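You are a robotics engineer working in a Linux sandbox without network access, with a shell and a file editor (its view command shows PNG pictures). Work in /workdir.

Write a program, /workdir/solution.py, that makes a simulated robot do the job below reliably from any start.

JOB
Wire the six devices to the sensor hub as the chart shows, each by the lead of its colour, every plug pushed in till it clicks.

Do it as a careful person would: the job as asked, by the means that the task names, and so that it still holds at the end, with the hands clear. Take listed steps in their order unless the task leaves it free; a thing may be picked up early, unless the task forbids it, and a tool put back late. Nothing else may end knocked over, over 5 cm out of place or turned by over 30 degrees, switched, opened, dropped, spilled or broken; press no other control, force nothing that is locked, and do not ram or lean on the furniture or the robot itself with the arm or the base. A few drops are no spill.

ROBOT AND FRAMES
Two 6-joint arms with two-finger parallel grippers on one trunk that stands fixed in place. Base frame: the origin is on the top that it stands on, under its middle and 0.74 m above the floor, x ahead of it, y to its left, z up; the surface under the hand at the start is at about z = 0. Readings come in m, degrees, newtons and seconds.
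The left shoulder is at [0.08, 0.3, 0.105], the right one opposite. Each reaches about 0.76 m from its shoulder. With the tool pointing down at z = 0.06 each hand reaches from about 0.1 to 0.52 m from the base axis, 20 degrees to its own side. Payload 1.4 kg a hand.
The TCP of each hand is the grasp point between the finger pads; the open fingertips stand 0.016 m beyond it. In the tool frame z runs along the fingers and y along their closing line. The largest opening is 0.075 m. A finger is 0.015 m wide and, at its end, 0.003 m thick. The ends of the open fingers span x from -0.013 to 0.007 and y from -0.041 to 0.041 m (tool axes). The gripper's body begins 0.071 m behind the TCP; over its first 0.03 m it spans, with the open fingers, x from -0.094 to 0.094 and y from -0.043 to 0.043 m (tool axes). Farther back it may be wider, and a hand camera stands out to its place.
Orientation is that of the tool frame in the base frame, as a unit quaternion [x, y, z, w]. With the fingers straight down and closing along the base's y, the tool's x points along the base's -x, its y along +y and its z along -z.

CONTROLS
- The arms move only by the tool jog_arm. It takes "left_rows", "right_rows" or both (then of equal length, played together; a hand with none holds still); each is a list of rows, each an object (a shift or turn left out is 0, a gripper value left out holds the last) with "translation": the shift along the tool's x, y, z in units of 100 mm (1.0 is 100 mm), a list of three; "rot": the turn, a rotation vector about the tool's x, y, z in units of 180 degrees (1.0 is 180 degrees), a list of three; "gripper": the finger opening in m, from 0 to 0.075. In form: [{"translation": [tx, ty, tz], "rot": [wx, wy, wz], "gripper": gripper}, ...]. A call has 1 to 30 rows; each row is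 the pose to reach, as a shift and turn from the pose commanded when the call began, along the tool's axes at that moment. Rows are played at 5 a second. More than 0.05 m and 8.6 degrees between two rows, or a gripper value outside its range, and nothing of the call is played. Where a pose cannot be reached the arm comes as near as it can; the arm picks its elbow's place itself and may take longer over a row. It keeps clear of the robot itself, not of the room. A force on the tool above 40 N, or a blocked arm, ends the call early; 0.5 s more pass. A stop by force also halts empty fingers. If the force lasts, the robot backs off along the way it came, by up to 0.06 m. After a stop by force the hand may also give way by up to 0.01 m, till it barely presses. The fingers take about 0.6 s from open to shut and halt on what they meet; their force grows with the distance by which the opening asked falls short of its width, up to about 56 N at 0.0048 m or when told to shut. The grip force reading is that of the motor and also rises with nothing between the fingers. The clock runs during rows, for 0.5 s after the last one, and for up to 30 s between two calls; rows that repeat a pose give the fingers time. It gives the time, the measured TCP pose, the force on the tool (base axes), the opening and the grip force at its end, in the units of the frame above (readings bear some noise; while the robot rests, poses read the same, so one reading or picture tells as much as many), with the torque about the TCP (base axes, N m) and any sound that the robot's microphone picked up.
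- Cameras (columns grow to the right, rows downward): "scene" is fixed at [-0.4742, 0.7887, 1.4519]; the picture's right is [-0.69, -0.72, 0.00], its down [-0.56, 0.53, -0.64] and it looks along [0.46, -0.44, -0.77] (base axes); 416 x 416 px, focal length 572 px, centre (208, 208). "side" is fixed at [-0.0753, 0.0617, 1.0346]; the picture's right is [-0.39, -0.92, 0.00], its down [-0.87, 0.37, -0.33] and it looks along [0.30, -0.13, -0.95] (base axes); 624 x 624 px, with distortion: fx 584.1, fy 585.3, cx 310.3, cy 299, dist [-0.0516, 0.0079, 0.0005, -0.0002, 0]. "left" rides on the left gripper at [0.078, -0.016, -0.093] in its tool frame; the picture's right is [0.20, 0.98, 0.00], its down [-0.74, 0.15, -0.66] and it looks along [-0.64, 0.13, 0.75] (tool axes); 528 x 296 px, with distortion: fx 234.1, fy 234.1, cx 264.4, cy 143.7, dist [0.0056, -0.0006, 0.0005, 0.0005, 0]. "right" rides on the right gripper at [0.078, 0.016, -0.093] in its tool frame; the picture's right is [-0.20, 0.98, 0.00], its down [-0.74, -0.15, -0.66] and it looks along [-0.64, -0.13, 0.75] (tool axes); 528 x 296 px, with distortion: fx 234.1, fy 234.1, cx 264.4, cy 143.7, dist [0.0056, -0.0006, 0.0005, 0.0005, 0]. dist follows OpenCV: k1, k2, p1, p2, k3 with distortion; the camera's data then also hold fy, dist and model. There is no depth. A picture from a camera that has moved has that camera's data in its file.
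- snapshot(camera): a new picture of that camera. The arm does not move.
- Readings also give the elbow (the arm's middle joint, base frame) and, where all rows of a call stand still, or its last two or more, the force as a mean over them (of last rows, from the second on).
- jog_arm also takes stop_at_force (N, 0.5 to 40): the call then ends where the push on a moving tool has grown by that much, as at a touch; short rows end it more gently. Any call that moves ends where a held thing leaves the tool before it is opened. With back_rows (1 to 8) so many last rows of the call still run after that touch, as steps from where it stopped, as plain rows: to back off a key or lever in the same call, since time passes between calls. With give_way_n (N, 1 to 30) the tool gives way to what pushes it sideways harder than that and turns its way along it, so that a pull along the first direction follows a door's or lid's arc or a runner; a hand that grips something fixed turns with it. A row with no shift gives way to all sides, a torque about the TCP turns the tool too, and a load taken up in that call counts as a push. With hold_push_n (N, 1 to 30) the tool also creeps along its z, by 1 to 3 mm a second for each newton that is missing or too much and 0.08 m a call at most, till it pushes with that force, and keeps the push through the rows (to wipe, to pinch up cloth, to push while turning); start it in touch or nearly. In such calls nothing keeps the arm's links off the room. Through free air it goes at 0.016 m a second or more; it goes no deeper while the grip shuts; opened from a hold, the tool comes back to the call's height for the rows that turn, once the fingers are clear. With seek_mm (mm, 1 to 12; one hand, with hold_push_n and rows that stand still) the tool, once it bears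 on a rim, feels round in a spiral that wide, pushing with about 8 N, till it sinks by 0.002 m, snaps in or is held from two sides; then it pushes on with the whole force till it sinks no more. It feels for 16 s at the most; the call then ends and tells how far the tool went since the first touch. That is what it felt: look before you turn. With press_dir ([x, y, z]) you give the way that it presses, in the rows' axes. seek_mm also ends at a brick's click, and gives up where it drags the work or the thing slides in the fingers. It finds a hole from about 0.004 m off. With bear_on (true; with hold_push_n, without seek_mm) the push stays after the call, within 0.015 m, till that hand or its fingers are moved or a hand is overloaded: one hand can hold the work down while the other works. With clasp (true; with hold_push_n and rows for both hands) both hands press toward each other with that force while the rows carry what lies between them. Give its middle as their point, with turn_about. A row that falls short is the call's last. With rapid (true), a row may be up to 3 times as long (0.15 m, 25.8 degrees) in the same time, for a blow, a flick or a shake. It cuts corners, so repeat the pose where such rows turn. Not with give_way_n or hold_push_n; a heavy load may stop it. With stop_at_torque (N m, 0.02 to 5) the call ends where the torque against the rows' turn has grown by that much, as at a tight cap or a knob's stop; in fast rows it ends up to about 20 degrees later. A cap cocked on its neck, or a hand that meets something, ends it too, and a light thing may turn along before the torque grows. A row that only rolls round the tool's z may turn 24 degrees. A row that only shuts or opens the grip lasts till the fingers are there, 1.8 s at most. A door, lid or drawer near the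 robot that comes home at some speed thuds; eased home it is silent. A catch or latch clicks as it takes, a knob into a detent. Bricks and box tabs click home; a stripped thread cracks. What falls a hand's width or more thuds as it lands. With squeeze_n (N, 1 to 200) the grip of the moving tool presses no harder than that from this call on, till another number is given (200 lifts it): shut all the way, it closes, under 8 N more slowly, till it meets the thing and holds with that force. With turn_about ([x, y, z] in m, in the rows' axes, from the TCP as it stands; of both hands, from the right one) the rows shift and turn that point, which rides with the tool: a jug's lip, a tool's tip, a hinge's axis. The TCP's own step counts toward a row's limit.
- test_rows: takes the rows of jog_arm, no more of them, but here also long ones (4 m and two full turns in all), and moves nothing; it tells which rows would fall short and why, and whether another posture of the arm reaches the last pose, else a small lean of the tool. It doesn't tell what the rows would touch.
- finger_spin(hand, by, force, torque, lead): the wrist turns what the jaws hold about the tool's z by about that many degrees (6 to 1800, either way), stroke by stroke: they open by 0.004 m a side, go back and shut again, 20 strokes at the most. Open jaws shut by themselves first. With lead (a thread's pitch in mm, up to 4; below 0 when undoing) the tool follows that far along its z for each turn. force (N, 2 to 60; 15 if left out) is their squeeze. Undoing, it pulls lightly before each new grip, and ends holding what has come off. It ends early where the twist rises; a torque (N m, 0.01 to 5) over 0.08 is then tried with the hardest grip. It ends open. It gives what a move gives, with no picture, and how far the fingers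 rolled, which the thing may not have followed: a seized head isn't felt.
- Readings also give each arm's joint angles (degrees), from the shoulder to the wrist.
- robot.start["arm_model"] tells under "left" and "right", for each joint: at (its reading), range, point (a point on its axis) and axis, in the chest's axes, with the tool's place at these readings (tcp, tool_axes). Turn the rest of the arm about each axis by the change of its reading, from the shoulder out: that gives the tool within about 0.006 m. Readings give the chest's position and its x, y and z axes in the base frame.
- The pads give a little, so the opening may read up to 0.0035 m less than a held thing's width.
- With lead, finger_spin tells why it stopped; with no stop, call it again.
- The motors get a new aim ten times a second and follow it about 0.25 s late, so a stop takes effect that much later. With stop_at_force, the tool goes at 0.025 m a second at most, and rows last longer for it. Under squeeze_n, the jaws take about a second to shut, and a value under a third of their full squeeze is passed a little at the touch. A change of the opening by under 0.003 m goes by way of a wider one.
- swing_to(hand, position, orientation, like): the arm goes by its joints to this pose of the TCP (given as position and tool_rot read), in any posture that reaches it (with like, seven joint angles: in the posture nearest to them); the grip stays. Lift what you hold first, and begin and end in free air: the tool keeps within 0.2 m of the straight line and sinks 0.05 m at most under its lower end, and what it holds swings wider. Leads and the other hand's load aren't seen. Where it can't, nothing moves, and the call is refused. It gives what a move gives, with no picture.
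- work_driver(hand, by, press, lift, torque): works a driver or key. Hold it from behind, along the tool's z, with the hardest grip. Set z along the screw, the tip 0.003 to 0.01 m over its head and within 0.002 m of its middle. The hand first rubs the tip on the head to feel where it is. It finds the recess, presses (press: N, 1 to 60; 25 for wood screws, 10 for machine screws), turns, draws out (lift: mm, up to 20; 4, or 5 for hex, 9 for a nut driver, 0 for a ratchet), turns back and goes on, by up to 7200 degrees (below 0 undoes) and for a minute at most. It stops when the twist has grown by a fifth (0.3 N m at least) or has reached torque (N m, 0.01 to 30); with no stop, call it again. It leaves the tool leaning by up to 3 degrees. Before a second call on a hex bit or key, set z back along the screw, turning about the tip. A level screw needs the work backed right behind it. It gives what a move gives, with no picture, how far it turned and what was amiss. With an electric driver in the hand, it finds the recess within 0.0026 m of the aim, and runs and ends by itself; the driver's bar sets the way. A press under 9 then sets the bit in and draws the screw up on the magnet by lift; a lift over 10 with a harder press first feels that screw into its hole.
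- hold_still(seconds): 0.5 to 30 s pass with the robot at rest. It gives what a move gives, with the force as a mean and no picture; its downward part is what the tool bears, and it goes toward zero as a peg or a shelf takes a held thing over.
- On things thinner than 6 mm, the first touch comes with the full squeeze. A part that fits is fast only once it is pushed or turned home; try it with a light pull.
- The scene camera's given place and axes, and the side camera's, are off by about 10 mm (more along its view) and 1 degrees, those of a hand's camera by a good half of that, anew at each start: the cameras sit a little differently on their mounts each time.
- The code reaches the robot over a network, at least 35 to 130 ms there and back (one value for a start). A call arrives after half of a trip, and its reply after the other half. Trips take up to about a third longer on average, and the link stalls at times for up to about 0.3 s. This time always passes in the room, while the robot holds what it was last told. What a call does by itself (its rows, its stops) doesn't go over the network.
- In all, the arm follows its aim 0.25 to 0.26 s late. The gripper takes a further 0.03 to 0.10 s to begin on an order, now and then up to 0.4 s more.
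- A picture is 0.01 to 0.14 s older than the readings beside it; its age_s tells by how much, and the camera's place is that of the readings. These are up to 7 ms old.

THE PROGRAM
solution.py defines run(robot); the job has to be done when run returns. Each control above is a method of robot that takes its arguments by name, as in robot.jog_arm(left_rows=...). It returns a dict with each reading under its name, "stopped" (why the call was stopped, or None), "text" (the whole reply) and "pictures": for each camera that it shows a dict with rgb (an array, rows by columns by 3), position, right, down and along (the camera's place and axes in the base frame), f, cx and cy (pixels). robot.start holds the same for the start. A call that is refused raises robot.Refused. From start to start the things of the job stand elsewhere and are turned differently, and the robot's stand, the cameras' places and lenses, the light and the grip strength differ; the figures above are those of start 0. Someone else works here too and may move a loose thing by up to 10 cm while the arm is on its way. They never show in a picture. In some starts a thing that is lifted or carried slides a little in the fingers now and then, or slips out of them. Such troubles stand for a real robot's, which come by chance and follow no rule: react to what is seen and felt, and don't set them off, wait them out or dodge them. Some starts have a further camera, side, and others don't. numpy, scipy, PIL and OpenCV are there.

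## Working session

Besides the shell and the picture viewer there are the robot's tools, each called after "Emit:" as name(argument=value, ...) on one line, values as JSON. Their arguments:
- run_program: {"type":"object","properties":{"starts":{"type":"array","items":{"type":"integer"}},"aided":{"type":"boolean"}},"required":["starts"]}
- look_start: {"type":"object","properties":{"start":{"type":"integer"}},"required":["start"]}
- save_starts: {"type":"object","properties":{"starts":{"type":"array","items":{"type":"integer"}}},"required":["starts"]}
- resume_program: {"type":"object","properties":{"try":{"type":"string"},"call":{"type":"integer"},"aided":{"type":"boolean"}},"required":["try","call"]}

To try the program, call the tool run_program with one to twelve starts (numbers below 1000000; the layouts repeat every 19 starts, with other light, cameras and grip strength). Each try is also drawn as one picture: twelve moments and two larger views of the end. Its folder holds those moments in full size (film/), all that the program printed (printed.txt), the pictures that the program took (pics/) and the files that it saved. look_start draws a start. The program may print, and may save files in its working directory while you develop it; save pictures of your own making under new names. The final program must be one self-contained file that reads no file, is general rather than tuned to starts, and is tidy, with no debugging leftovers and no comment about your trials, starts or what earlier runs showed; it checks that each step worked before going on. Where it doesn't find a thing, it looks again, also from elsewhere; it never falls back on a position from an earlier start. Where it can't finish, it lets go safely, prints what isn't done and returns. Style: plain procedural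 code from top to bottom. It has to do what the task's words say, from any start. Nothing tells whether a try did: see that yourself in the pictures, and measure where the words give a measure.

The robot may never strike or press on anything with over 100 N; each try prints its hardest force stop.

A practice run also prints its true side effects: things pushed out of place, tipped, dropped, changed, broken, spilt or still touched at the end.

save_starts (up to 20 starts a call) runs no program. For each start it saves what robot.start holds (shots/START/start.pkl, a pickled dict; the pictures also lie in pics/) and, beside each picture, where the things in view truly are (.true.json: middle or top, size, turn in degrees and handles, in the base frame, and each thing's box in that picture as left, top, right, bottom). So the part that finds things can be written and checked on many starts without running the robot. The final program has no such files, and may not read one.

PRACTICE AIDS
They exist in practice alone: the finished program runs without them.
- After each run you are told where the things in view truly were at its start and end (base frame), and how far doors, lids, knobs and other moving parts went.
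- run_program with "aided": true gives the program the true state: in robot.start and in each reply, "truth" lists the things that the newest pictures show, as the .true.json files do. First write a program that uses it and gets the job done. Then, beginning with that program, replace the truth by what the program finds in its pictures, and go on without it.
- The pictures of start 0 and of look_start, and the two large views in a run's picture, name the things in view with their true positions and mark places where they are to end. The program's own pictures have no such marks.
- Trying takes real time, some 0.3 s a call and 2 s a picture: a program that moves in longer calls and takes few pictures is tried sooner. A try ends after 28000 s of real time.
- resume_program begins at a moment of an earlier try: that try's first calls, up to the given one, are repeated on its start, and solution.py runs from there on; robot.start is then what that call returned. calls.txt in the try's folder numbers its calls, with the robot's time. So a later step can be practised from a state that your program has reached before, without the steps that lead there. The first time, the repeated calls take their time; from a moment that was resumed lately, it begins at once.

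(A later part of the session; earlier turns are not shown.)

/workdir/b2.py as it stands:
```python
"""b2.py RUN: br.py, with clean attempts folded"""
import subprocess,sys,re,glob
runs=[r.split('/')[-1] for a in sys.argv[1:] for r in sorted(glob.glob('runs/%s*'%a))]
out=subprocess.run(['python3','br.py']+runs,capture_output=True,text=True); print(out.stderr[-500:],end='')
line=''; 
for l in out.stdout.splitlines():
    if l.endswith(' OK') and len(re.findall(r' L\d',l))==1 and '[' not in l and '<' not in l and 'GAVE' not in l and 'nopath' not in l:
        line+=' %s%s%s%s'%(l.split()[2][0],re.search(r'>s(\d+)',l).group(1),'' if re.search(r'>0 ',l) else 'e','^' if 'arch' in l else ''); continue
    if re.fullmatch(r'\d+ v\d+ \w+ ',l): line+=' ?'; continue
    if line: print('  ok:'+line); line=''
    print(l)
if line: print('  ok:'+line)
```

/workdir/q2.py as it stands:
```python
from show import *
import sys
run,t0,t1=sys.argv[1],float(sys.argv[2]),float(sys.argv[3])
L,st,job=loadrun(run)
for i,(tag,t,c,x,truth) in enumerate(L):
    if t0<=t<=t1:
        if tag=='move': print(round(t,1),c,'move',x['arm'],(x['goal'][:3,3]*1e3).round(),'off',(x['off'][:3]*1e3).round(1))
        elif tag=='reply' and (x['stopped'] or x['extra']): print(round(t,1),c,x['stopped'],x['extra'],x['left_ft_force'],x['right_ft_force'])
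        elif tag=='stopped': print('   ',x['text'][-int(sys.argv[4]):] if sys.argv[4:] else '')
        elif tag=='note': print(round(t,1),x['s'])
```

```bash
cd /workdir && cat src/p2_arm.py && cat mv.py bb.sh
```

```text
# ---------------------------------------------------------------- the arms

def make_arm(start, name):
    model = start['arm_model'][name]
    joints = [i for i, axis in enumerate(model['axis']) if any(axis)]
    chest = pose(start['chest position'], np.array(start['chest axes']).T)
    axes = np.array(model['axis'])[joints] @ chest[:3, :3].T
    tool_axes = Rotation.from_matrix(np.array(model['tool_axes']).T).as_matrix()
    arm = {'name': name, 'side': 1 if name == 'left' else -1,
           'axes': axes / np.linalg.norm(axes, axis=1, keepdims=True),
           'points': placed(chest, np.array(model['point'])[joints]),
           'zero': np.array(model['at'])[joints] * DEG,
           'range': np.array(model['range'])[joints].T * DEG,
           'tool': chest @ pose(model['tcp'], tool_axes), 'joints': joints,
           'errors': np.zeros(ARM_ERRORS), 'sag': np.zeros(6), 'way': np.zeros(6),
           'opening': WIDE, 'lift': 0, 'cramped': False}
    take_readings(arm, start)
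    arm['aim'] = arm['command'] = arm['now']
    picture = start['pictures'][name]
    arm['mount'] = np.linalg.inv(read_pose(arm, start)) @ picture_pose(picture)
    arm['unmount'] = np.linalg.inv(arm['mount'])
    arm['lens'] = make_lens(picture)
    return arm


def read_pose(arm, reply):
    axes = Rotation.from_quat(reply[arm['name'] + '_tool_rot']).as_matrix()
    return pose(reply[arm['name'] + '_position'], axes)


def take_readings(arm, reply):
    """Note the finger gap, the force and the joint angles, refined by the finer reading of the pose."""
    angles = np.array(reply[arm['name'] + '_joint angles'])[arm['joints']] * DEG
    tool, jacobian = chain(arm, angles)
    finer = np.linalg.lstsq(jacobian, twist_between(tool, read_pose(arm, reply)), rcond=0.01)[0]
    arm['now'], arm['gap'] = angles + finer, reply[arm['name'] + '_finger_gap']
    arm['force'] = np.array(reply[arm['name'] + '_ft_force'])


def chain(arm, angles):
    """The tool's pose as the motors read it, and its Jacobian."""
    frame, axes, points = np.eye(4), np.zeros((6, 3)), np.zeros((6, 3))
    for i, angle in enumerate(angles - arm['zero']):
        axis, point = arm['axes'][i], arm['points'][i]
        axes[i], points[i] = frame[:3, :3] @ axis, placed(frame, point)
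        turn = turned(axis * angle)
        frame = frame @ pose(point - turn @ point, turn)
    tool = frame @ arm['tool']
    return tool, np.vstack([np.cross(axes, tool[:3, 3] - points).T, axes.T])


def error_twists(tool, jacobian):
    """How each unknown error of an arm, at its likely size, displaces the tool."""
    load = -jacobian[2, 1:5] / (0.3, 0.3, 0.1, 0.1)
    twists = np.zeros((6, ARM_ERRORS))
    twists[:, :6] = jacobian * 2 * DEG
    twists[:, 6:10] = jacobian[:, 1:5] * load * DEG
    twists[:3, 10:16] = np.hstack([np.eye(3) * 10 * MM, tool[:3, :3] * 6 * MM])
    twists[3:, 16:22] = np.hstack([np.eye(3) * 0.7 * DEG, tool[:3, :3] * 1.5 * DEG])
    return twists


def true_chain(arm, angles):
    """Where the tool really is at these joint readings, and its Jacobian."""
    tool, jacobian = chain(arm, angles)
    return nudged(tool, error_twists(tool, jacobian) @ arm['errors']), jacobian


def hand_pose(arm):
    return true_chain(arm, arm['now'])[0]


def solve(arm, goal, angles):
    """Joint angles near the given ones that bring the tool to goal, or None."""
    low, high = arm['range'][0] + 2 * DEG, arm['range'][1] - 2 * DEG
    for _ in range(30):
        tool, jacobian = true_chain(arm, angles)
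        miss = twist_between(tool, goal)
        if np.abs(miss[:3]).max() < 0.05 * MM and np.abs(miss[3:]).max() < 0.02 * DEG:
            return angles
        step = np.linalg.solve(jacobian.T @ jacobian + 1e-5 * np.eye(6), jacobian.T @ miss)
        angles = np.clip(angles + step * min(1, 0.4 / np.abs(step).max()), low, high)
    return None


def strain(arm, goal):
    """Near 0 for a pose in the middle of all joint ranges, 1 at a limit, inf out of reach."""
    ahead, aside, up = (goal @ arm['mount'])[:3, 3] - arm['points'][1]
    if (goal[0, 3] < 0.08 or np.linalg.norm(goal[:2, 3] - arm['points'][0, :2]) < 0.14
            or (np.hypot(ahead, aside) < 0.088 and up < 0.06) or (ahead < 0.055 and abs(aside) < 0.15 and up < -0.035)):
        return np.inf
    angles = solve(arm, goal, arm['zero'])
    if angles is None:
        return np.inf
    low, high = arm['range']
    return np.max(((2 * angles - low - high) / (high - low)) ** 2)


def trace(arm, goals, pace):
    """Joint angles for each row of a path by straight lines through goals, or None."""
    angles, path = arm['aim'], []
    start = true_chain(arm, angles)[0]
    for goal in goals:
        twist = twist_between(start, goal)
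        count = 1 + int(max(np.linalg.norm(twist[:3]) / pace, np.linalg.norm(twist[3:]) / (6 * DEG)))
        for row in range(1, count + 1):
            angles = solve(arm, nudged(start, twist * row / count), angles)
            if angles is None:
                return None
            path.append(angles)
        start = goal
    return path


def start_afresh(arm):
    """Follow the robot, which has dropped its command and holds the arm where it is."""
    arm['aim'] = arm['command'] = arm['now']


def listen(job, reply):
    """Note the sounds: a snap as a plug clicks home, a pop as one comes out."""
    sounds = str(reply.get('heard', ''))
    job['heard'] += ' ' + sounds
    job['pops'] += sounds.count('pop')


def play(job, arm, commands):
    """Send joint commands to the arm as jog rows. False if the robot ended the call early."""
    for first in range(0, len(commands), 30):
        start, rows = chain(arm, arm['command'])[0], []
        for command in commands[first:first + 30]:
            twist = twist_between(start, chain(arm, command)[0]).reshape(2, 3) @ start[:3, :3]
            rows.append({'translation': list(twist[0] * 10), 'rot': list(twist[1] / np.pi),
                         'gripper': arm['opening']})
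        try:
            reply = job['robot'].jog_arm(**{arm['name'] + '_rows': rows})
        except job['robot'].Refused:
            dbg('note', s='REFUSED')
            arm['aim'] = arm['command'] - arm['sag']
            return False
        take_readings(arm, reply)
        listen(job, reply)
        arm['command'], arm['cramped'] = command, 'out of reach' in reply['text']
        if reply['stopped'] or arm['cramped']:
            dbg('stopped', why=reply['stopped'], text=reply['text'][-600:])
            start_afresh(arm)
            return False
    return True


def get_clear(job, arm):
    """Back away from the robot's body or a joint's end, toward the middle of the arm's reach."""
    now = hand_pose(arm)
    twist = twist_between(now, pose([0.35, arm['side'] * 0.28, max(now[2, 3], 0.05)], attitude(tilt=25)))
    twist /= max(1, np.linalg.norm(twist[:3]) / 0.035, np.linalg.norm(twist[3:]) / (10 * DEG))
    path = trace(arm, [nudged(now, twist)], 0.015)
    if path is not None and play(job, arm, [angles + arm['sag'] for angles in path]):
        arm['aim'] = path[-1]


def move(job, arm, goals, pace=0.03, rest=3, touching=False):
    """Take the tool through goals, leading each joint by its play. False if it didn't get there."""
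    path = trace(arm, goals, pace)
    if path is None:
        dbg('no path', goal=goals[-1])
        return False
    commands, before = [], arm['now']
    for angles in path:
        arm['way'] = np.where(np.abs(angles - before) > 0.03 * DEG, np.sign(angles - before), arm['way'])
        commands.append(angles + arm['sag'] + arm['way'] * JOINT_PLAY)
        before = angles
    if not play(job, arm, commands + commands[-1:] * rest):
        if arm['cramped']:
            get_clear(job, arm)
        return False
    arm['aim'] = path[-1]
    dbg('move', arm=arm['name'], goal=goals[-1], off=twist_between(goals[-1], hand_pose(arm)), rest=rest, touching=touching)
    off = np.linalg.norm(twist_between(goals[-1], hand_pose(arm))[:3])
    unloaded = np.linalg.norm(arm['force']) < 6
    if off > 0.03 and unloaded:
        dbg('note', s='RESYNC')
        start_afresh(arm)
    elif rest >= 2 and not touching:
        # What is more than sag comes from the robot having changed its command unannounced.
        short, limit = arm['sag'] + arm['aim'] - arm['now'], 0.5 * DEG + 3 * JOINT_PLAY
        arm['sag'] = np.clip(short, -limit, limit)
        arm['command'] = arm['command'] - unloaded * (short - arm['sag'])
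    return off < (0.03 if touching else 0.015)


def settle(job, arm, goal, within=1.0 * MM, pace=0.015, tries=4):
    """Move to goal and correct till the pads are that close to their place across the plug."""
    for _ in range(tries):
        if not move(job, arm, [goal], pace, rest=2):
            return False
        miss = (placed(hand_pose(arm), PAD) - placed(goal, PAD)) @ goal[:3, :3]
        if max(abs(miss[1]), np.hypot(miss[0], miss[2]) / 1.5) < within:
            break
    return True


def set_fingers(job, arm, opening):
    arm['opening'] = opening
    return play(job, arm, [arm['command']] * 2)


def lean_on(job, arm, goal, point, force):
    """Bend the soft joints about goal so that the tool's point pushes with force, and keeps its attitude."""
    angles = solve(arm, goal, arm['aim'])
    arm['aim'] = arm['aim'] if angles is None else angles
    tool, jacobian = true_chain(arm, arm['aim'])
    torques = jacobian.T @ np.r_[force, np.cross(tool[:3, :3] @ point, force)]
    change = arm['aim'] + arm['sag'] + torques / JOINT_STIFFNESS - arm['command']
    count = 1 + int(np.linalg.norm(change) / (2.5 * DEG))
    return play(job, arm, [arm['command'] + change * min(row / count, 1) for row in range(1, count + 2)])


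def keeps_pushing(job, arm):
    """Whether a hard push still holds. The robot may drop one unannounced between two calls."""
    before = np.linalg.norm(arm['force'])
    if play(job, arm, [arm['command']]) and (before < 15 or np.linalg.norm(arm['force']) > before / 2):
        return True
    dbg('note', s='GAVE')
    start_afresh(arm)
    return False


def finger_corners(gap, side):
    """The corners of a finger's cross-sections in tool axes."""
    return np.array([[[x, side * (gap / 2 + y), z] for x in (back, front) for y in (0, thickness)]
                     for z, back, front, thickness in FINGER])


def route(job, arm, goal):
    """Poses that lead to goal by way of the free air above the leads and before the rail."""
    def aloft(frame):
        x, y, z = frame[:3, 3]
        return pose([min(x, job['rail'][0] - 0.06), y, max(z, LOW)], frame[:3, :3])

    start = true_chain(arm, arm['aim'])[0]
    twist = twist_between(start, goal)
    if np.linalg.norm(twist[:3]) < 0.05 and np.linalg.norm(twist[3:]) < 12 * DEG:
        return [goal]
    goals = [aloft(start), aloft(goal), goal]
    if trace(arm, goals, 0.03) is None:
        goals.insert(1, pose([0.32, arm['side'] * 0.22, 0.15], attitude(tilt=25)))
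    return goals


def travel(job, arm, goal, pace=0.03, rest=3):
    return move(job, arm, route(job, arm, goal), pace, rest)


def carry(job, arm, colour, goals):
    """Take the plug in the hand through goals step by step, feeling whether its cable holds the soft wrist back.

    If it does, the hand goes back the way it came. Each such tug makes it bear a little more the next time.
    """
    steps = [true_chain(arm, angles)[0] for angles in [arm['aim'], *(trace(arm, goals, 0.02) or [])]]
    usual = np.clip((steps[0] - hand_pose(arm))[:3, 3], -0.012, 0.012)
    for k, step in enumerate(steps[1:], 1):
        move(job, arm, [step], rest=0, touching=True)
        lag = (step - hand_pose(arm))[:3, 3]
        dbg('lag', k=k, lag=lag, usual=usual, at=step[:3, 3])
        if min(np.linalg.norm(lag), np.linalg.norm(lag - usual)) > TUG * (1 + job['tugs'][colour] / 3):
            dbg('note', s='TUG%d/%d' % (k, len(steps) - 1))
            job['tugs'][colour] += 1
            move(job, arm, steps[k - 1::-1], rest=0, touching=True)
            return False
    return len(steps) > 1


def park(job, arm):
    return travel(job, arm, pose([0.27, arm['side'] * 0.38, 0.2], attitude(tilt=15)), pace=0.04, rest=0)


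"""mv.py RUN s:v s:v ...: grid of views from several starts"""
from show import *
a=sys.argv[1:]; ims=[]; C={}
for x in a[1:]:
    s,k=x.split(':')
    if s not in C: C[s]=getviews(a[0]+'_start'+s)[0]
    ims.append(draw(C[s][int(k)],x))
save('t',grid(ims,2 if len(ims)<5 else 3))
#!/bin/bash
python3 b2.py "$@" | sed -E 's/ E[0-9,]+>/ >/; s/ hov([0-9]+) m([0-9.]+|inf) p[-0-9/]+/ h\1/; s/ [AG]-?[0-9.]+ m([0-9.]+|inf)//g; s/drag( -?[0-9]+)* (-?[0-9]+)/drag\2/g; s/( \?){4,}/ ?+/g' | cut -c1-${W:-190}
```

```bash
cd /workdir && W=170 ./bb.sh 038_start173 | head -90; ls runs/038_start59 runs/038_start59/film
```

```text
== 038_start173  chart 0.18 0.98  plan y3 g4 o2 g0 y1 p7 b9 b5 o6 g10 g8 p11
  ok: y3 g4 o2 y1^
264 v36 purp 414,-134 y-60 m0.01|454,-102 y-60 m0.01 >s7 l h37 >-17 drag2 down(358,-96,11,0)
  ok: ? ?
320 v40 purp 364,-144 y-74 m0.25 >s11 l(0, 39) ASIDE h41 >0 down(308,-26,9,0)
  ok: ? ?
371 v45 purp 316,-37 y-29 m0.02
  ok: b9 b5^ g10 ? ?
525 v63 purp 316,-38 y-28 m0.02 >s11 r ASIDE h64 >0 down(355,-281,8,0)
  ok: p7 o6^ g0 ?+
761 v86 purp 330,114 y-156 m0.18 >s11 r(180, 39) ASIDE h87 >-45 drag12 NOGRIP 2.6 drag7
  ok: g8
840 v93 purp 344,111 y104 m0.21 >s11 r h94 >42 <thud> [878 the held thing left the tool] TUG20/26
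  ok: ?+
906 v100 purp 361,-223 y-141 m0.16 >s11 r(180, 20) h101 >-30 NOGRIP 0.0
924 v102 purp 365,-214 y-37 m0.22 >s11 r h103 >26 NOGRIP 24.8
942 v104 purp 367,-196 y-23 m0.25 >s11 r h105 >-65 [951 F 40 N] NOGRIP 0.0 >s11 SWAP <pop> work7:-15True TUG3/3 down(397,-409,9,0)
1010 v107 purp 438,-296 y48 m0.21 >s11 r h108 >-45 NOGRIP 0.0
1026 v109 purp 441,-299 y45 m0.24 >s11 r h110 >-65 NOGRIP 0.0
1041 v111 purp 441,-299 y46 m0.24 >s11 r h112 >-45 NOGRIP 0.0
1056 v113 purp 441,-299 y45 m0.25 >s11 r h114 >-65 NOGRIP 0.0
1071 v115 purp 441,-299 y45 m0.25 >s11 r h116 >-45 NOGRIP 0.0
1086 v117 purp 442,-299 y45 m0.25 >s11 r h118 >-65 NOGRIP 0.0
1101 v119 purp 441,-300 y45 m0.25 >s11 r h120 >-45 NOGRIP 0.0 >s11 SWAP
1116 v121 purp 442,-299 y45 m0.25 >s11 r h122 >-65 NOGRIP 0.0
1132 v123 purp 443,-299 y45 m0.25 >s11 r h124 >-45 NOGRIP 0.0
1146 v125 purp 441,-298 y45 m0.24 >s11 r h126 >-65 NOGRIP 0.0
1161 v127 purp 441,-298 y46 m0.25 >s11 r h128 >-45 NOGRIP 0.0
1176 v129 purp 442,-298 y46 m0.25 >s11 r h130 >-65 NOGRIP 0.0
1191 v131 purp 442,-298 y46 m0.25 >s11 r h132 >-45 NOGRIP 0.0
1206 v133 purp 443,-297 y45 m0.24 >s11 r h134 >-65 NOGRIP 0.0 >s11 SWAP
1222 v135 purp 442,-297 y45 m0.24 >s11 r h136 >-45 NOGRIP 0.0
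1236 v137 purp 440,-297 y45 m0.25 >s11 r h138 >-65 NOGRIP 0.0
1252 v139 purp 440,-298 y45 m0.25 >s11 r h140 >-45 NOGRIP 0.0
1266 v141 purp 440,-297 y46 m0.22 >s11 r h142 >-65 NOGRIP 0.0
1281 v143 purp 440,-297 y46 m0.24 >s11 r h144 >-45 NOGRIP 0.0
1296 v145 purp 440,-297 y45 m0.24 >s11 r h146 >-65 NOGRIP 0.0
1312 v147 purp 440,-297 y44 m0.25 >s11 r h148 >-45 NOGRIP 0.0 >s11 SWAP
1327 v149 purp 440,-297 y44 m0.24 >s11 r h150 >-65 NOGRIP 0.0
1342 v151 purp 440,-297 y43 m0.24 >s11 r h152 >-45 NOGRIP 0.0
1356 v153 purp 438,-297 y44 m0.23 >s11 r h154 >-65 NOGRIP 0.0
1371 v155 purp 438,-296 y44 m0.24 >s11 r h156 >-45 NOGRIP 0.0
1386 v157 purp 438,-296 y44 m0.22 >s11 r h158 >-65 NOGRIP 0.0
1401 v159 purp 438,-295 y44 m0.23 >s11 r h160 >-45 NOGRIP 0.0
1416 v161 purp 438,-296 y44 m0.23 >s11 r h162 >-65 NOGRIP 0.0 >s11 SWAP
1431 v163 purp 438,-296 y43 m0.22 >s11 r h164 >-45 NOGRIP 0.0
1446 v165 purp 438,-295 y44 m0.22 >s11 r h166 >-65 NOGRIP 0.0
1461 v167 purp 438,-295 y43 m0.23 >s11 r h168 >-45 NOGRIP 0.0
1476 v169 purp 438,-295 y43 m0.21 >s11 r h170 >-65 NOGRIP 0.0
1491 v171 purp 438,-295 y43 m0.22 >s11 r h172 >-45 NOGRIP 0.0
1506 v173 purp 439,-294 y43 m0.20 >s11 r h174 >-65 NOGRIP 0.0
1522 v175 purp 439,-295 y42 m0.22 >s11 r h176 >-45 NOGRIP 0.0 >s11 SWAP
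1536 v177 purp 439,-294 y44 m0.21 >s11 r h178 >-65 NOGRIP 0.0
1551 v179 purp 439,-294 y43 m0.21 >s11 r h180 >-45 NOGRIP 0.0
1566 v181 purp 438,-293 y43 m0.21 >s11 r h182 >-65 NOGRIP 0.0
1582 v183 purp 442,-290 y44 m0.20 >s11 r h184 >-65 NOGRIP 0.0
1598 v185 purp 439,-294 y42 m0.21 >s11 r h186 >-45 NOGRIP 0.0
1612 v187 purp 439,-293 y43 m0.21 >s11 r h188 >-45 NOGRIP 0.0
1628 v189 purp 439,-293 y45 m0.20 >s11 r h190 >-65 NOGRIP 0.0 >s11 SWAP
1643 v191 purp 439,-293 y43 m0.20 >s11 r h192 >-45 NOGRIP 0.0
1658 v193 purp 443,-289 y45 m0.19 >s11 r h194 >-65 NOGRIP 0.0
1674 v195 purp 439,-293 y43 m0.20 >s11 r h196 >-45 NOGRIP 0.0
1689 v197 purp 440,-292 y44 m0.19 >s11 r h198 >-65 NOGRIP 0.0
1704 v199 purp 443,-289 y45 m0.18 >s11 r h200 >-65 NOGRIP 0.0
1719 v201 purp 440,-292 y43 m0.20 >s11 r h202 >-45 NOGRIP 0.0
1734 v203 purp 442,-297 y39 m0.25 >s11 r h204 >-45 NOGRIP 0.0 >s11 SWAP
1749 v205 purp 441,-297 y41 m0.24 >s11 r h206 >-65 NOGRIP 0.0
1764 v207 purp 441,-297 y41 m0.24 >s11 r h208 >-45 NOGRIP 0.0
1779 v209 purp 441,-296 y41 m0.20 >s11 r h210 >-65 NOGRIP 0.0
1794 v211 purp 441,-295 y41 m0.21 >s11 r h212 >-65 NOGRIP 0.0
1810 v213 purp 441,-296 y41 m0.20 >s11 r h214 >-45 NOGRIP 0.0
1824 v215 purp 442,-295 y42 m0.20 >s11 r h216 >-45 NOGRIP 0.0
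1839 v217 purp 442,-294 y42 m0.21 >s11 r h218 >-65 NOGRIP 0.0 >s11 SWAP
1854 v219 purp 442,-294 y42 m0.20 >s11 r h220 >-45 NOGRIP 0.0
1869 v221 purp 442,-298 y41 m0.25 >s11 r h222 >-65 NOGRIP 0.0
1884 v223 purp 442,-298 y41 m0.25 >s11 r h224 >-45 NOGRIP 0.0
1898 v225 purp 442,-297 y42 m0.24 >s11 r h226 >-65 NOGRIP 0.0
1913 v227 purp 442,-297 y41 m0.22 >s11 r h228 >-45 NOGRIP 0.0
1927 v229 purp 441,-296 y41 m0.22 >s11 r h230 >-65 NOGRIP 0.0
1942 v231 purp 441,-297 y41 m0.22 >s11 r h232 >-45 NOGRIP 0.0 >s11 SWAP
1956 v233 purp 441,-296 y41 m0.21 >s11 r h234 >-65 NOGRIP 0.0
1971 v235 purp 441,-295 y42 m0.21 >s11 r h236 >-45 NOGRIP 0.0
1986 v237 purp 441,-295 y41 m0.21 >s11 r h238 >-65 NOGRIP 0.0
2000 v239 purp 441,-296 y41 m0.22 >s11 r h240 >-45 NOGRIP 0.0
2015 v241 purp 442,-295 y42 m0.22 >s11 r h242 >-65 NOGRIP 0.0
2030 v243 purp 442,-295 y42 m0.21 >s11 r h244 >-45 NOGRIP 0.0
2044 v245 purp 442,-294 y45 m0.20 >s11 r h246 >-65 NOGRIP 0.0 >s11 SWAP
2060 v247 purp 443,-295 y42 m0.20 >s11 r h248 >-45 NOGRIP 0.0
2074 v249 purp 445,-298 y41 m0.25 >s11 r h250 >-65 NOGRIP 0.0
2089 v251 purp 445,-299 y41 m0.24 >s11 r h252 >-45 drag6 [2101 the held thing left the tool] 10 NOGRIP 0.0
runs/038_start59:
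calls.txt
check.pkl
film
film.png
log.pkl
pics
printed.txt
solution.py

runs/038_start59/film:
00_0s.png
01_75s.png
02_155s.png
03_243s.png
04_464s.png
05_703s.png
06_964s.png
07_1321s.png
08_1805s.png
09_2111s.png
10_2471s.png
11_2800s.png
```

```bash
cd /workdir && python3 mv.py 038 173:13 173:14 173:36 173:40 173:45 173:63 173:86 173:100 173:107
```

```text
(no output)
```

View /workdir/v/t.png

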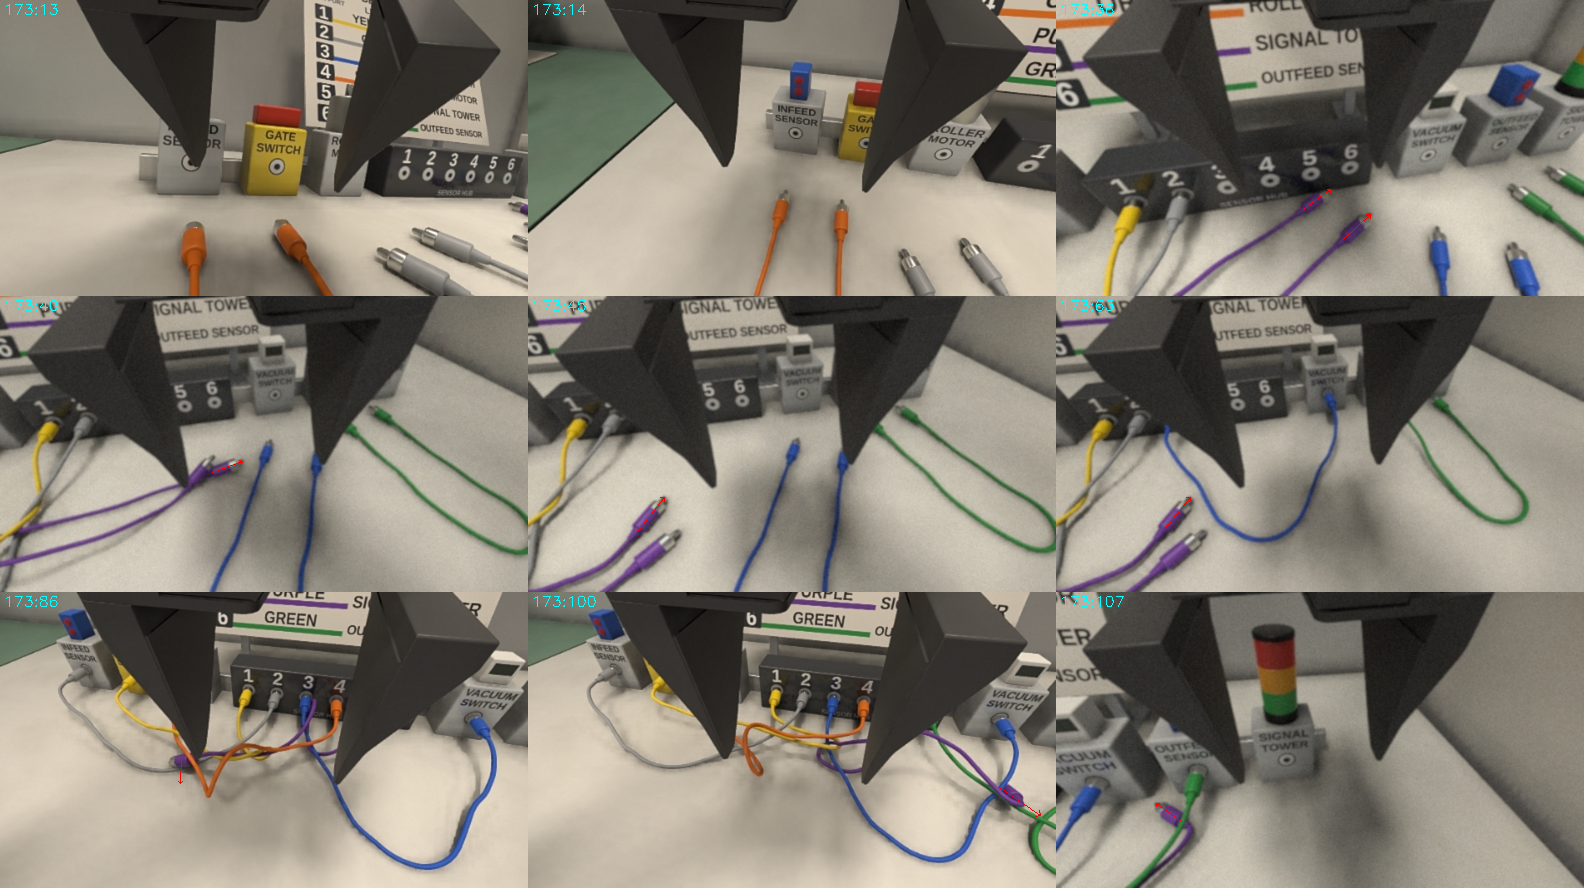

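```bash
cd /workdir && ls runs/038_start173/film runs/038_start173/pics | head -40; ls shots/173 shots/173/pics; python3 - <<'E'
import cv2,numpy as np,glob
ims=[]
for s in (173,59):
    fs=sorted(glob.glob(f'runs/038_start{s}/film/*.png'))
    for f in fs[:8]:
        im=cv2.imread(f); print(f,im.shape)
E
```

```text
runs/038_start173/film:
00_0s.png
01_72s.png
02_155s.png
03_239s.png
04_458s.png
05_696s.png
06_952s.png
07_1302s.png
08_1783s.png
09_2082s.png
10_2431s.png
11_2802s.png

runs/038_start173/pics:
000_left.json
000_left.png
000_right.json
000_right.png
000_scene.json
000_scene.png
000_side.json
000_side.png
005_right.json
005_right.png
007_right.json
007_right.png
010_right.json
010_right.png
012_right.json
012_right.png
015_right.json
015_right.png
017_right.json
017_right.png
020_right.json
020_right.png
022_right.json
022_right.png
026_left.json
shots/173:
pics
start.pkl

shots/173/pics:
000_left.json
000_left.png
000_left.true.json
000_right.json
000_right.png
000_right.true.json
000_scene.json
000_scene.png
000_scene.true.json
000_side.json
000_side.png
000_side.true.json
runs/038_start173/film/00_0s.png (400, 640, 3)
runs/038_start173/film/01_72s.png (400, 640, 3)
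runs/038_start173/film/02_155s.png (400, 640, 3)
runs/038_start173/film/03_239s.png (400, 640, 3)
runs/038_start173/film/04_458s.png (400, 640, 3)
runs/038_start173/film/05_696s.png (400, 640, 3)
runs/038_start173/film/06_952s.png (400, 640, 3)
runs/038_start173/film/07_1302s.png (400, 640, 3)
runs/038_start59/film/00_0s.png (400, 640, 3)
runs/038_start59/film/01_75s.png (400, 640, 3)
runs/038_start59/film/02_155s.png (400, 640, 3)
runs/038_start59/film/03_243s.png (400, 640, 3)
runs/038_start59/film/04_464s.png (400, 640, 3)
runs/038_start59/film/05_703s.png (400, 640, 3)
runs/038_start59/film/06_964s.png (400, 640, 3)
runs/038_start59/film/07_1321s.png (400, 640, 3)
```

```bash
cd /workdir && python3 - <<'E'
import cv2,numpy as np,glob
ims=[]
for s in (173,59):
    fs=sorted(glob.glob(f'runs/038_start{s}/film/*.png'))
    for k in (2,3,4,5,6):
        im=cv2.imread(fs[k]); cv2.putText(im,fs[k][5:],(5,15),0,0.5,(0,0,255),1); ims.append(im)
im=cv2.imread('shots/173/pics/000_side.png'); im=cv2.resize(im[100:500,0:624],(640,400)); ims.insert(0,im)
ims.append(ims[0]*0)
g=np.vstack([np.hstack(ims[i:i+3]) for i in range(0,12,3)])
cv2.imwrite('v/t.png',g)
E
```

```text
(no output)
```

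View /workdir/v/t.png

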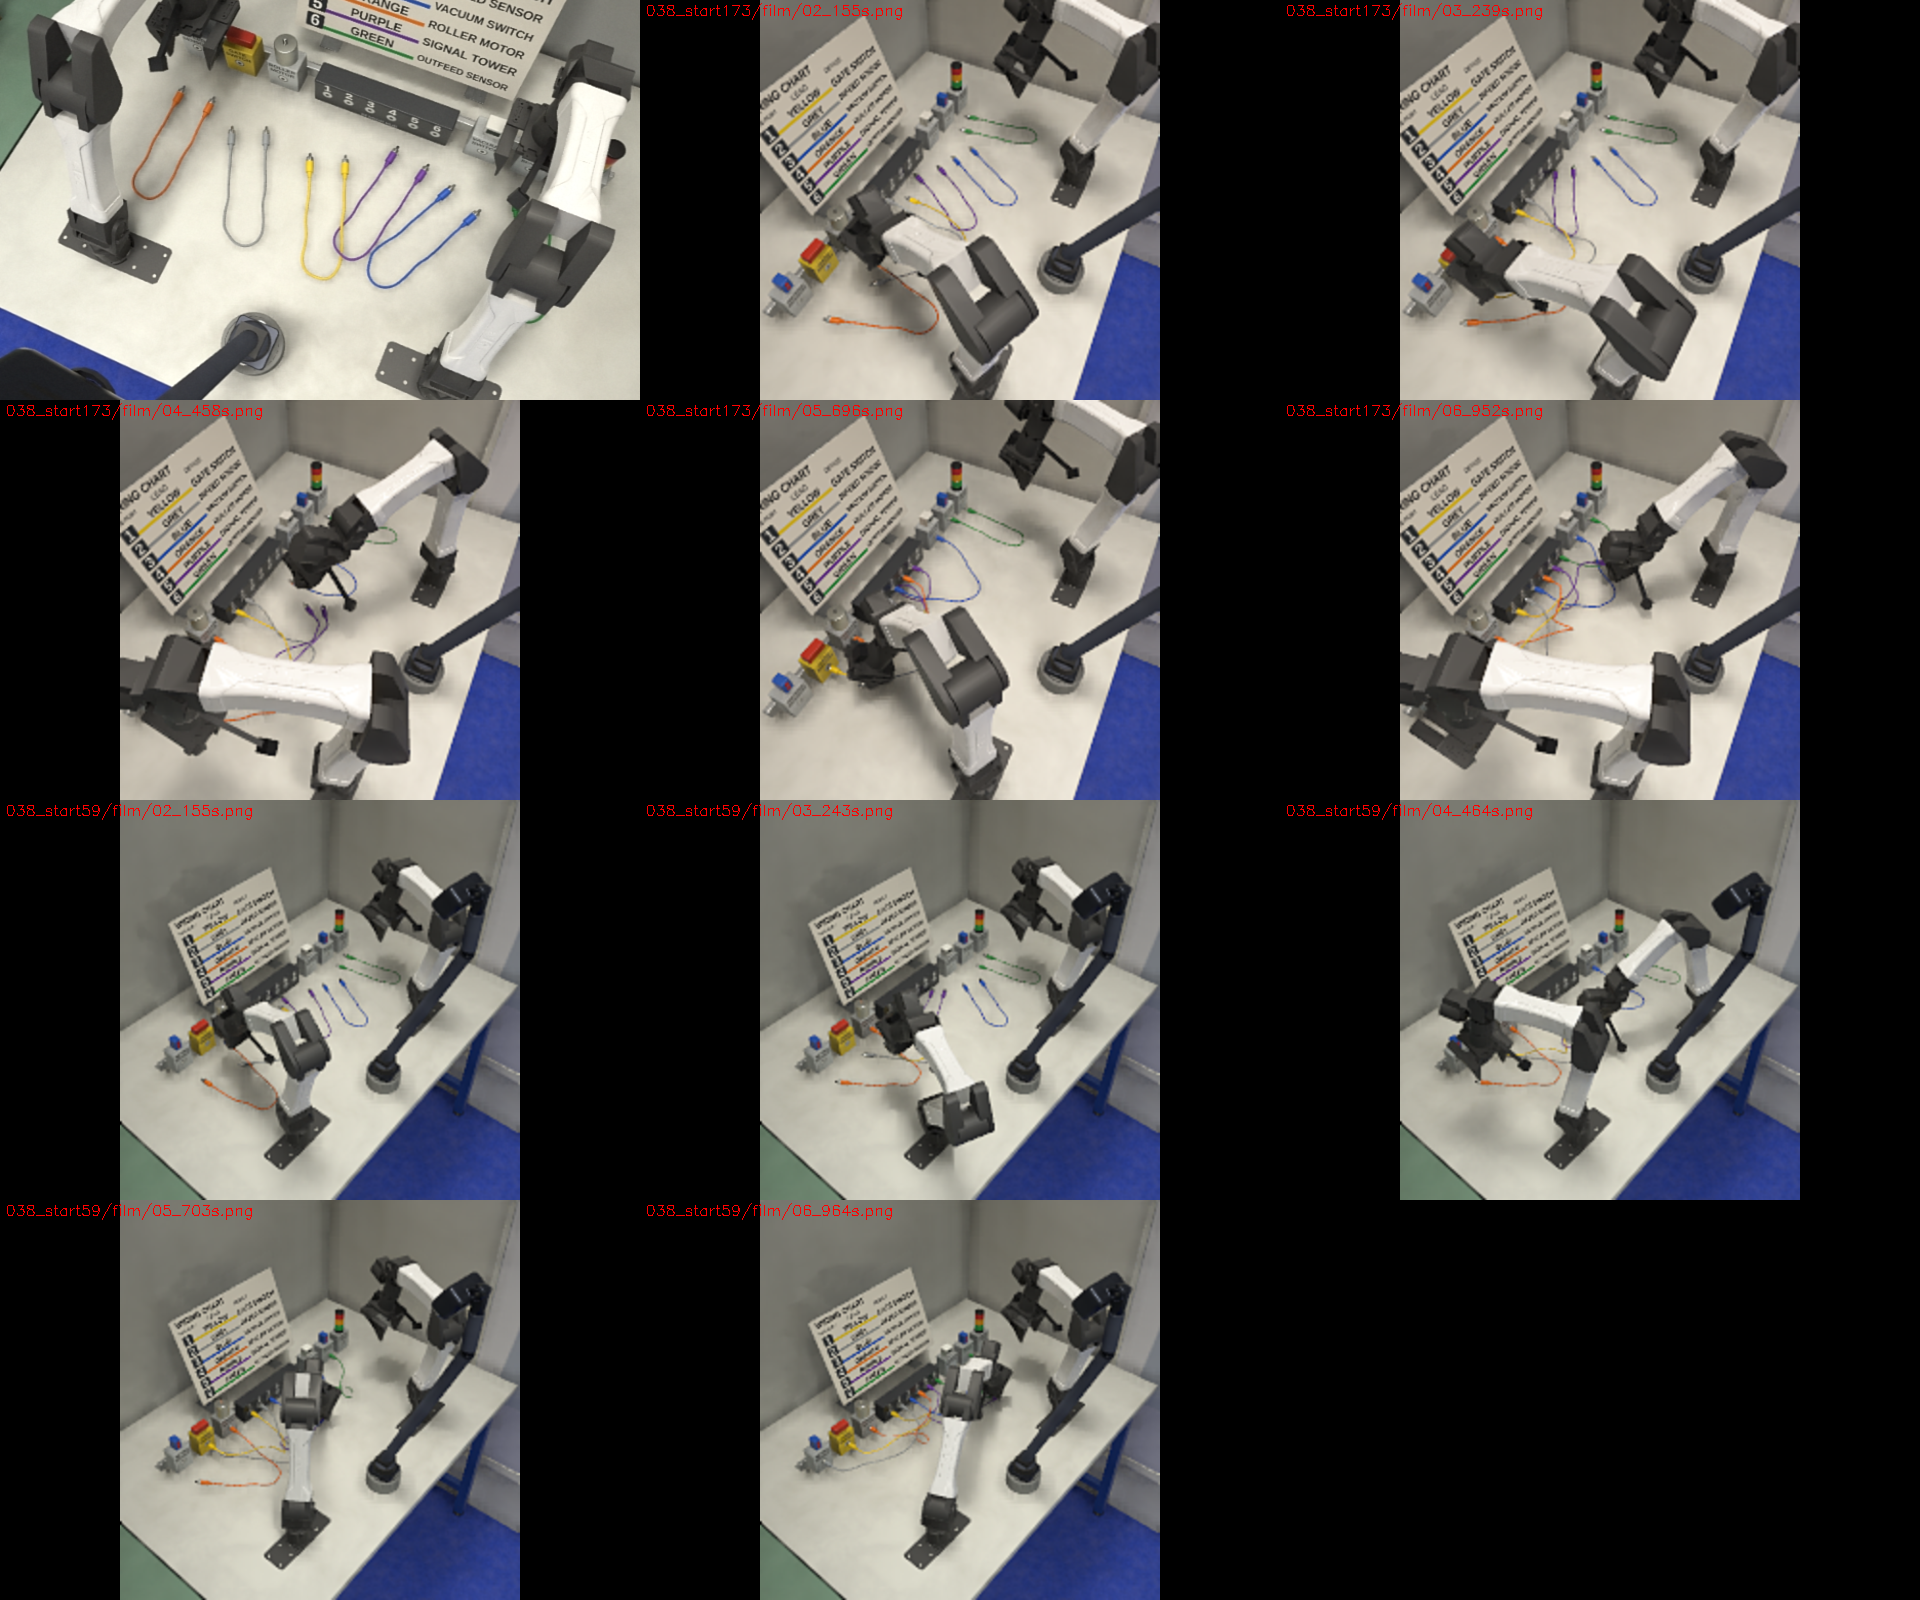

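```bash
cd /workdir && cat lib.py build.py dev_tail.py x4.py ed.py; sed -n 1,40p t15.py
```

```text
import os; os.environ['OMP_NUM_THREADS']='1'; os.environ['OPENBLAS_NUM_THREADS']='1'
import glob,pickle,time,sys
DBG=[]
def dbg(tag,**k): DBG.append((tag,k))
exec(''.join(open(f).read() for f in sorted(glob.glob('/workdir/src/p*.py'))))
from util import save,grid,up,load
np.set_printoptions(precision=2,suppress=True,linewidth=190)
"""build.py final | LIMIT | LIMIT RUN TIME TAG [experiment.py]: join src/p*.py into solution.py"""
import glob,sys,re,pickle,base64,zlib
a=sys.argv[1:]
src=''.join(open(f).read() for f in sorted(glob.glob('/workdir/src/p*.py')))
if a==['final']:
    src=''.join(l for l in src.splitlines(True) if not l.lstrip().startswith('dbg('))
else:
    src+=open('/workdir/dev_tail.py').read()+'\n_LIMIT = %s\n_RESUME = None\n'%(a[0] if a else 1500)
    if a[1:]:
        d=(glob.glob(f'/workdir/runs/{a[1]}') or glob.glob(f'/workdir/runs/{a[1]}*'))[0]
        tag,t,c,blob=[k for k in pickle.load(open(d+'/check.pkl','rb')) if k[1]<=float(a[2]) and k[0]==a[3]][-1]
        src+='_RESUME = (%d, %r, %r)\n'%(c,base64.b64encode(zlib.compress(blob)),t)
        if a[4:]: src+=open(a[4]).read()
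        print('resume try',d.split('/')[-1],'call',c,'time',t)
compile(src,'solution.py','exec'); open('/workdir/solution.py','w').write(src); print(len(src.splitlines()),'lines')


import pickle as _pickle, traceback as _tb, time as _time
_LOG = []
_CHECK = []
_STATE = {'clock': 0, 'truth': None, 'calls': 0}


def dbg(tag, **data):
    import copy
    if tag == 'job':
        _STATE['job'] = data['job']; return
    if tag in ('checkpoint', 'grip'):
        job = _STATE['job']
        rays = {n: a['lens'].pop('rays') for n, a in job['arms'].items()}
        blob = _pickle.dumps(({k: v for k, v in job.items() if k not in ('robot', 'views', 'overview')}, data))
        for n, a in job['arms'].items(): a['lens']['rays'] = rays[n]
        _CHECK.append((tag, _STATE['clock'], _STATE['calls'], blob))
        if tag == 'checkpoint': return
    if tag == 'look':
        v = data.pop('view')
        data.update(arm=v['arm']['name'], png=cv2.imencode('.png', v['rgb'])[1].tobytes(), tool=v['tool'], twists=v['twists'], gap=v['gap'])
    _LOG.append((tag, _STATE['clock'], _STATE['calls'], copy.deepcopy(data), _STATE['truth']))
    if _STATE['clock'] > _LIMIT and not _STATE.get('over'):
        _STATE['over'] = True
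        raise TimeoutError('dev limit')


class _Proxy:
    def __init__(s, robot):
        s.robot = robot; s.start = robot.start; s.Refused = robot.Refused

    def __getattr__(s, name):
        def call(**k):
            r = getattr(s.robot, name)(**k)
            _STATE['calls'] += 1
            _STATE['clock'] = r.get('clock', _STATE['clock']); _STATE['truth'] = r.get('truth')
            extra = {a: b for a, b in r.items() if a not in s.start and not a.startswith(('left', 'right', 'chest', 'clock', 'text', 'pictures')) and 'joints allow' not in a and 'mean' not in a and a not in ('taken', 'truth')}
            if name != 'snapshot':
                _LOG.append(('reply', _STATE['clock'], _STATE['calls'], dict(extra=extra, stopped=r.get('stopped'), **{a: r.get(a) for a in ('left_ft_force', 'right_ft_force', 'left_finger_gap', 'right_finger_gap', 'left_grasp_force', 'right_grasp_force')}), None))
            return r
        return call


_run = run


def run(robot):
    try:
        if _RESUME:
            import base64, zlib
            job, data = _pickle.loads(zlib.decompress(base64.b64decode(_RESUME[1])))
            _STATE.update(job=job, calls=_RESUME[0], clock=_RESUME[2])
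            for a in job['arms'].values():
                m = a['lens']['matrix']
                a['lens'] = make_lens(dict(rgb=np.zeros((296, 528)), f=m[0, 0], fy=m[1, 1], cx=m[0, 2], cy=m[1, 2], dist=a['lens']['distortion']))
            job['robot'] = _Proxy(robot)
            experiment(job, data)
        else:
            _run(_Proxy(robot))
    except Exception:
        print(_tb.format_exc()[-500:] if 'dev limit' not in _tb.format_exc() else 'dev limit')
    job = _STATE.get('job', {})
    _pickle.dump(_CHECK, open('check.pkl', 'wb'))
    print('filled', len(job.get('filled', {})), 'clock', _STATE['clock'])
    _pickle.dump((_LOG, robot.start, {k: v for k, v in job.items() if k not in ('robot', 'sightings', 'views', 'overview')}), open('log.pkl', 'wb'))


def experiment(job, data):
    wire_up(job)



def experiment(job, data):
    job.update(views=[], overview=None)
    wire_up(job)
def sub(f,a,b):
    f='/workdir/src/'+f if '/' not in f and f[0]=='p' else f
    s=open(f).read(); assert s.count(a)==1,(f,a,s.count(a)); open(f,'w').write(s.replace(a,b))
def cut(f,name,new):
    f='/workdir/src/'+f
    s=open(f).read(); i=s.index('def %s('%name); j=s.find('\n\n\n',i)
    open(f,'w').write(s[:i]+new.strip('\n')+(s[j:] if j>0 else '\n') if new else s[:i]+s[j+3:])
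H,A,S,P,C,J='p1_head.py','p2_arm.py','p3_see.py','p4_plugs.py','p5_chart.py','p6_job.py'
# offline exercise of the motion code with a mock robot that follows its commands
from show import *
class Mock:
    Refused=RuntimeError
    def __init__(s,job): s.job=job; s.n=0; s.rows=0; s.pose={n:chain(a,a['command'])[0] for n,a in job['arms'].items()}; s.q={n:a['command'].copy() for n,a in job['arms'].items()}; s.gap={'left':.0127,'right':.0127}
    def jog_arm(s,**k):
        s.n+=1
        for key,rows in k.items():
            n=key.split('_')[0]; a=s.job['arms'][n]; s.rows+=len(rows); base=s.pose[n]
            for r in rows:
                p=base@pose(np.array(r['translation'])/10,turned(np.array(r['rot'])*np.pi))
                for _ in range(10):
                    t,J=chain(a,s.q[n]); s.q[n]=s.q[n]+np.linalg.solve(J,twist_between(t,p))
            s.pose[n]=p; s.gap[n]=max(rows[-1]['gripper'],.0127)
        r={'stopped':None,'text':'','heard':''}
        for n,a in s.job['arms'].items():
            q=np.zeros(7); q[a['joints']]=s.q[n]/DEG
            r.update({n+'_position':s.pose[n][:3,3],n+'_tool_rot':Rotation.from_matrix(s.pose[n][:3,:3]).as_quat(),n+'_joint angles':q,n+'_finger_gap':s.gap[n],n+'_ft_force':[0,0,0]})
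        return r
for run in ('031_start30','031_start26'):
    V,end=getviews(run)
    for tag,t,c,blob in pickle.load(open('runs/%s/check.pkl'%run,'rb')):
        if tag=='grip' and t<700:
            job,d=pickle.loads(blob)
            if not d['ok']: continue
            job['tugs']=dict.fromkeys(COLOURS,0)
            for a in job['arms'].values(): a['sag']=a['sag']*0; a['command']=a['aim']=a['now']
            job['robot']=R=Mock(job); arm=job['arms'][d['arm']]; col=d['colour']
            v=[v for v in V if v['t']<t and v['gap']>0.07][-1]; job['overview']=study(job,v)
            s=[k for k in job['wiring'][col] if k not in job['filled']][0]
            DBG.clear()
            a=carry(job,arm,col,[pose([0,0,HOVER])@hand_pose(arm)]); n1=R.n
            sb=spot_below(job,arm,d['held'])
            twin=sum(job['wiring'][col])-s
            b=carry(job,arm,col,arch(job,arm,twin,socket_points(job['rail'])[s,1])) if twin in job['filled'] else None; n2=R.n
            draw_out(job,arm,col); n3=R.n
            p=put_down(job,arm,col,d['held'],s)
            print(run,int(t),col,a,b,n1,n2,n3,R.n,R.rows,(sb[:3,3]/MM).round(),[k['s'] for g,k in DBG if g=='note'], 'maxlag %.1f'%(max(np.linalg.norm(k['lag']) for g,k in DBG if g=='lag')/MM))
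```

```bash
cd /workdir && W=200 ./bb.sh 038_start54 038_start57 | grep -n -E ' F |==|NOSEIZE|block' ; ls runs | grep -E 'start(0|2|4|19|21|23|38|40|42|57|59|173)$'
```

```text
1:== 038_start54  chart 0.27 1.00  plan y3 g4 o2 p7 y1 o6 g0 b9 b5 g10 p11 g8
15:830 v90 purp 440,-347 y-12 m0.01 >s11 r h91 >0 [835 F 74 N] NOGRIP 24.8
19:== 038_start57  chart 0.16 1.00  plan y3 g4 o2 y1 p7 o6 g0 b9 b5 g10 p11 g8
28:436 v56 gree 320,-336 y20 m0.01|342,-396 y20 m0.01 >s10 r h57 >0 L60:1/4/9 [464 blocked] GAVE/10 OK
39:1017 v107 purp 307,-149 y19 m0.11 >s7 r h108 >-30 drag2 REACH TUG5/14 [1040 F 60 N] down(270,-148,15,19) >s7 SWAP <pop> work11:-15True L110:1/4/9/13 OK
005_start2
013_start2
014_start0
014_start2
015_start0
015_start2
016_start0
017_start0
018_start0
019_start0
019_start2
020_start0
021_start0
022_start0
022_start2
022_start4
023_start2
024_start2
025_start2
025_start4
026_start2
026_start4
028_start19
028_start21
031_start23
031_start38
031_start40
032_start42
037_start173
038_start173
038_start57
038_start59
```

```bash
cd /workdir && python3 q2.py 038_start54 826 842 | cut -c1-330; echo; python3 q2.py 038_start57 1020 1046 | cut -c1-420
```

```text
827.2 771 move right [ 345. -413.   70.] off [ 4.7 -0.1  0. ]
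830.0 772 move right [ 397. -362.  135.] off [ 1. -0.  0.]
830.0 r
833.3 774 move right [ 429. -344.   68.] off [-0.5 -0.6 -0.1]
833.3 E8,36,33,37,103>0
835.2 776 stopped in row 7 (right hand): the force on the tool passed its limit at 74 N (the readings are from after the stop); the commanded pose is now the measured one {'stops so far': '1, the hardest at 74 N', 'stopped in row 7 (right hand)': 'the force on the tool passed its limit at 74 N (the readings are from after the st
    
836.2 777 None {'stops so far': '1, the hardest at 74 N'} [-0.9, -0.3, -1.0] [-13.1, 4.5, 10.3]
837.5 778 None {'stops so far': '1, the hardest at 74 N'} [-0.7, 0.0, -1.3] [0.0, 0.1, -2.2]
837.5 778 move right [ 439. -346.  114.] off [ 1.9  0.  -4.2]
840.3 779 None {'stops so far': '1, the hardest at 74 N'} [-1.3, -0.5, -0.5] [-4.1, 1.1, -1.7]
840.3 779 move right [ 397. -347.  135.] off [-0.9  0.4 -3.5]
840.3 r

1020.3 909 None {'stops so far': 1} [-0.2, -0.5, -0.7] [1.0, -0.6, 1.6]
1020.3 909 move right [ 297. -152.   68.] off [ 0.7 -0.1 -3.5]
1020.3 E100,72,69,114,87>-30
1022.8 911 None {'stops so far': 1} [-0.1, 0.2, 0.0] [1.4, -0.1, 2.2]
1022.8 911 move right [ 268. -161.   27.] off [-0.2 -0.6  0.3]
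1024.0 912 None {'stops so far': 1} [-0.3, -0.1, 0.3] [-4.6, -2.2, 13.1]
1024.0 912 move right [ 268. -161.   18.] off [-0.2 -0.9  0.6]
1025.2 913 None {'stops so far': 1} [-0.1, -0.4, 0.8] [-2.8, -0.9, 8.2]
1025.2 drag
1026.4 914 None {'stops so far': 1} [-0.7, 0.1, 0.0] [1.0, -0.5, -1.2]
1026.4 914 move right [ 261. -163.   23.] off [ 1.9 -0.4 -0.4]
1026.4 2
1027.6 915 None {'stops so far': 1} [0.2, -0.5, -1.1] [1.6, 1.0, 1.2]
1027.6 915 move right [ 253. -165.   23.] off [2.6 0.1 1.3]
1027.6 2
1028.5 916 None {'stops so far': 1} [0.1, 0.3, 0.3] [0.7, 0.1, -1.8]
1028.5 916 move right [ 254. -165.   40.] off [2.  0.9 0.7]
1029.2 917 None {'stops so far': 1} [-0.1, 0.6, -0.8] [0.8, -1.8, -2.1]
1029.2 917 move right [ 255. -165.   57.] off [2.6 1.9 0.7]
1030.1 918 None {'stops so far': 1} [0.5, 0.1, -0.5] [1.3, -0.9, -1.7]
1030.1 918 move right [ 256. -165.   74.] off [2.8 2.6 1.1]
1031.1 919 None {'stops so far': 1} [0.2, -0.1, 1.4] [-0.4, 0.3, -1.1]
1031.1 919 move right [ 256. -165.   85.] off [2.2 1.1 1.3]
1031.9 920 None {'stops so far': 1} [-1.0, 0.2, 0.0] [0.5, 0.7, 0.8]
1031.9 920 move right [ 258. -185.   85.] off [1.4 0.1 1.2]
1032.7 921 None {'stops so far': 1} [0.2, -1.5, 0.5] [1.3, 0.9, -0.2]
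1032.7 921 move right [ 260. -205.   85.] off [0.7 0.5 0.7]
1033.5 922 None {'stops so far': 1} [0.7, 0.0, -0.8] [0.8, 1.5, 1.6]
1033.5 922 move right [ 263. -224.   85.] off [ 0.4  1.2 -0.2]
1034.4 923 None {'stops so far': 1} [-0.4, -0.7, -0.7] [1.2, 2.1, 1.4]
    
1035.7 924 None {'stops so far': 1} [-0.3, 0.0, 0.5] [-3.1, -0.1, -1.8]
1035.7 TUG5/14
1037.5 925 None {'stops so far': 1} [0.3, -0.3, -0.4] [-0.4, -0.7, 1.5]
1037.5 925 move right [ 256. -165.   74.] off [-8.5 -2.4 -3.9]
1038.7 926 None {'stops so far': 1} [-0.1, -1.1, -0.2] [1.5, 0.8, 1.5]
1038.7 926 move right [ 247. -168.   50.] off [-8.9 -3.3 -3.6]
1040.5 927 stopped in row 4 (right hand): the force on the tool passed its limit at 60 N (the readings are from after the stop) (hand on the robot's body); the commanded pose is now the measured one {'stops so far': '2, the hardest at 60 N', 'stopped in row 4 (right hand)': "the force on the tool passed its limit at 60 N (the readings are from after the stop) (hand on the robot's body); the commanded pose is now the 
    
1040.5 down(270,-148,15,19)
1041.7 928 None {'stops so far': '2, the hardest at 60 N'} [0.2, -0.9, 0.9] [-1.2, -1.2, -2.1]
1042.8 929 None {'stops so far': '2, the hardest at 60 N'} [0.1, 0.4, 0.2] [0.1, -1.6, -1.7]
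1042.8 929 move right [ 235. -168.   80.] off [ 0.2 -2.2  1.9]
1042.8 SWAP
```

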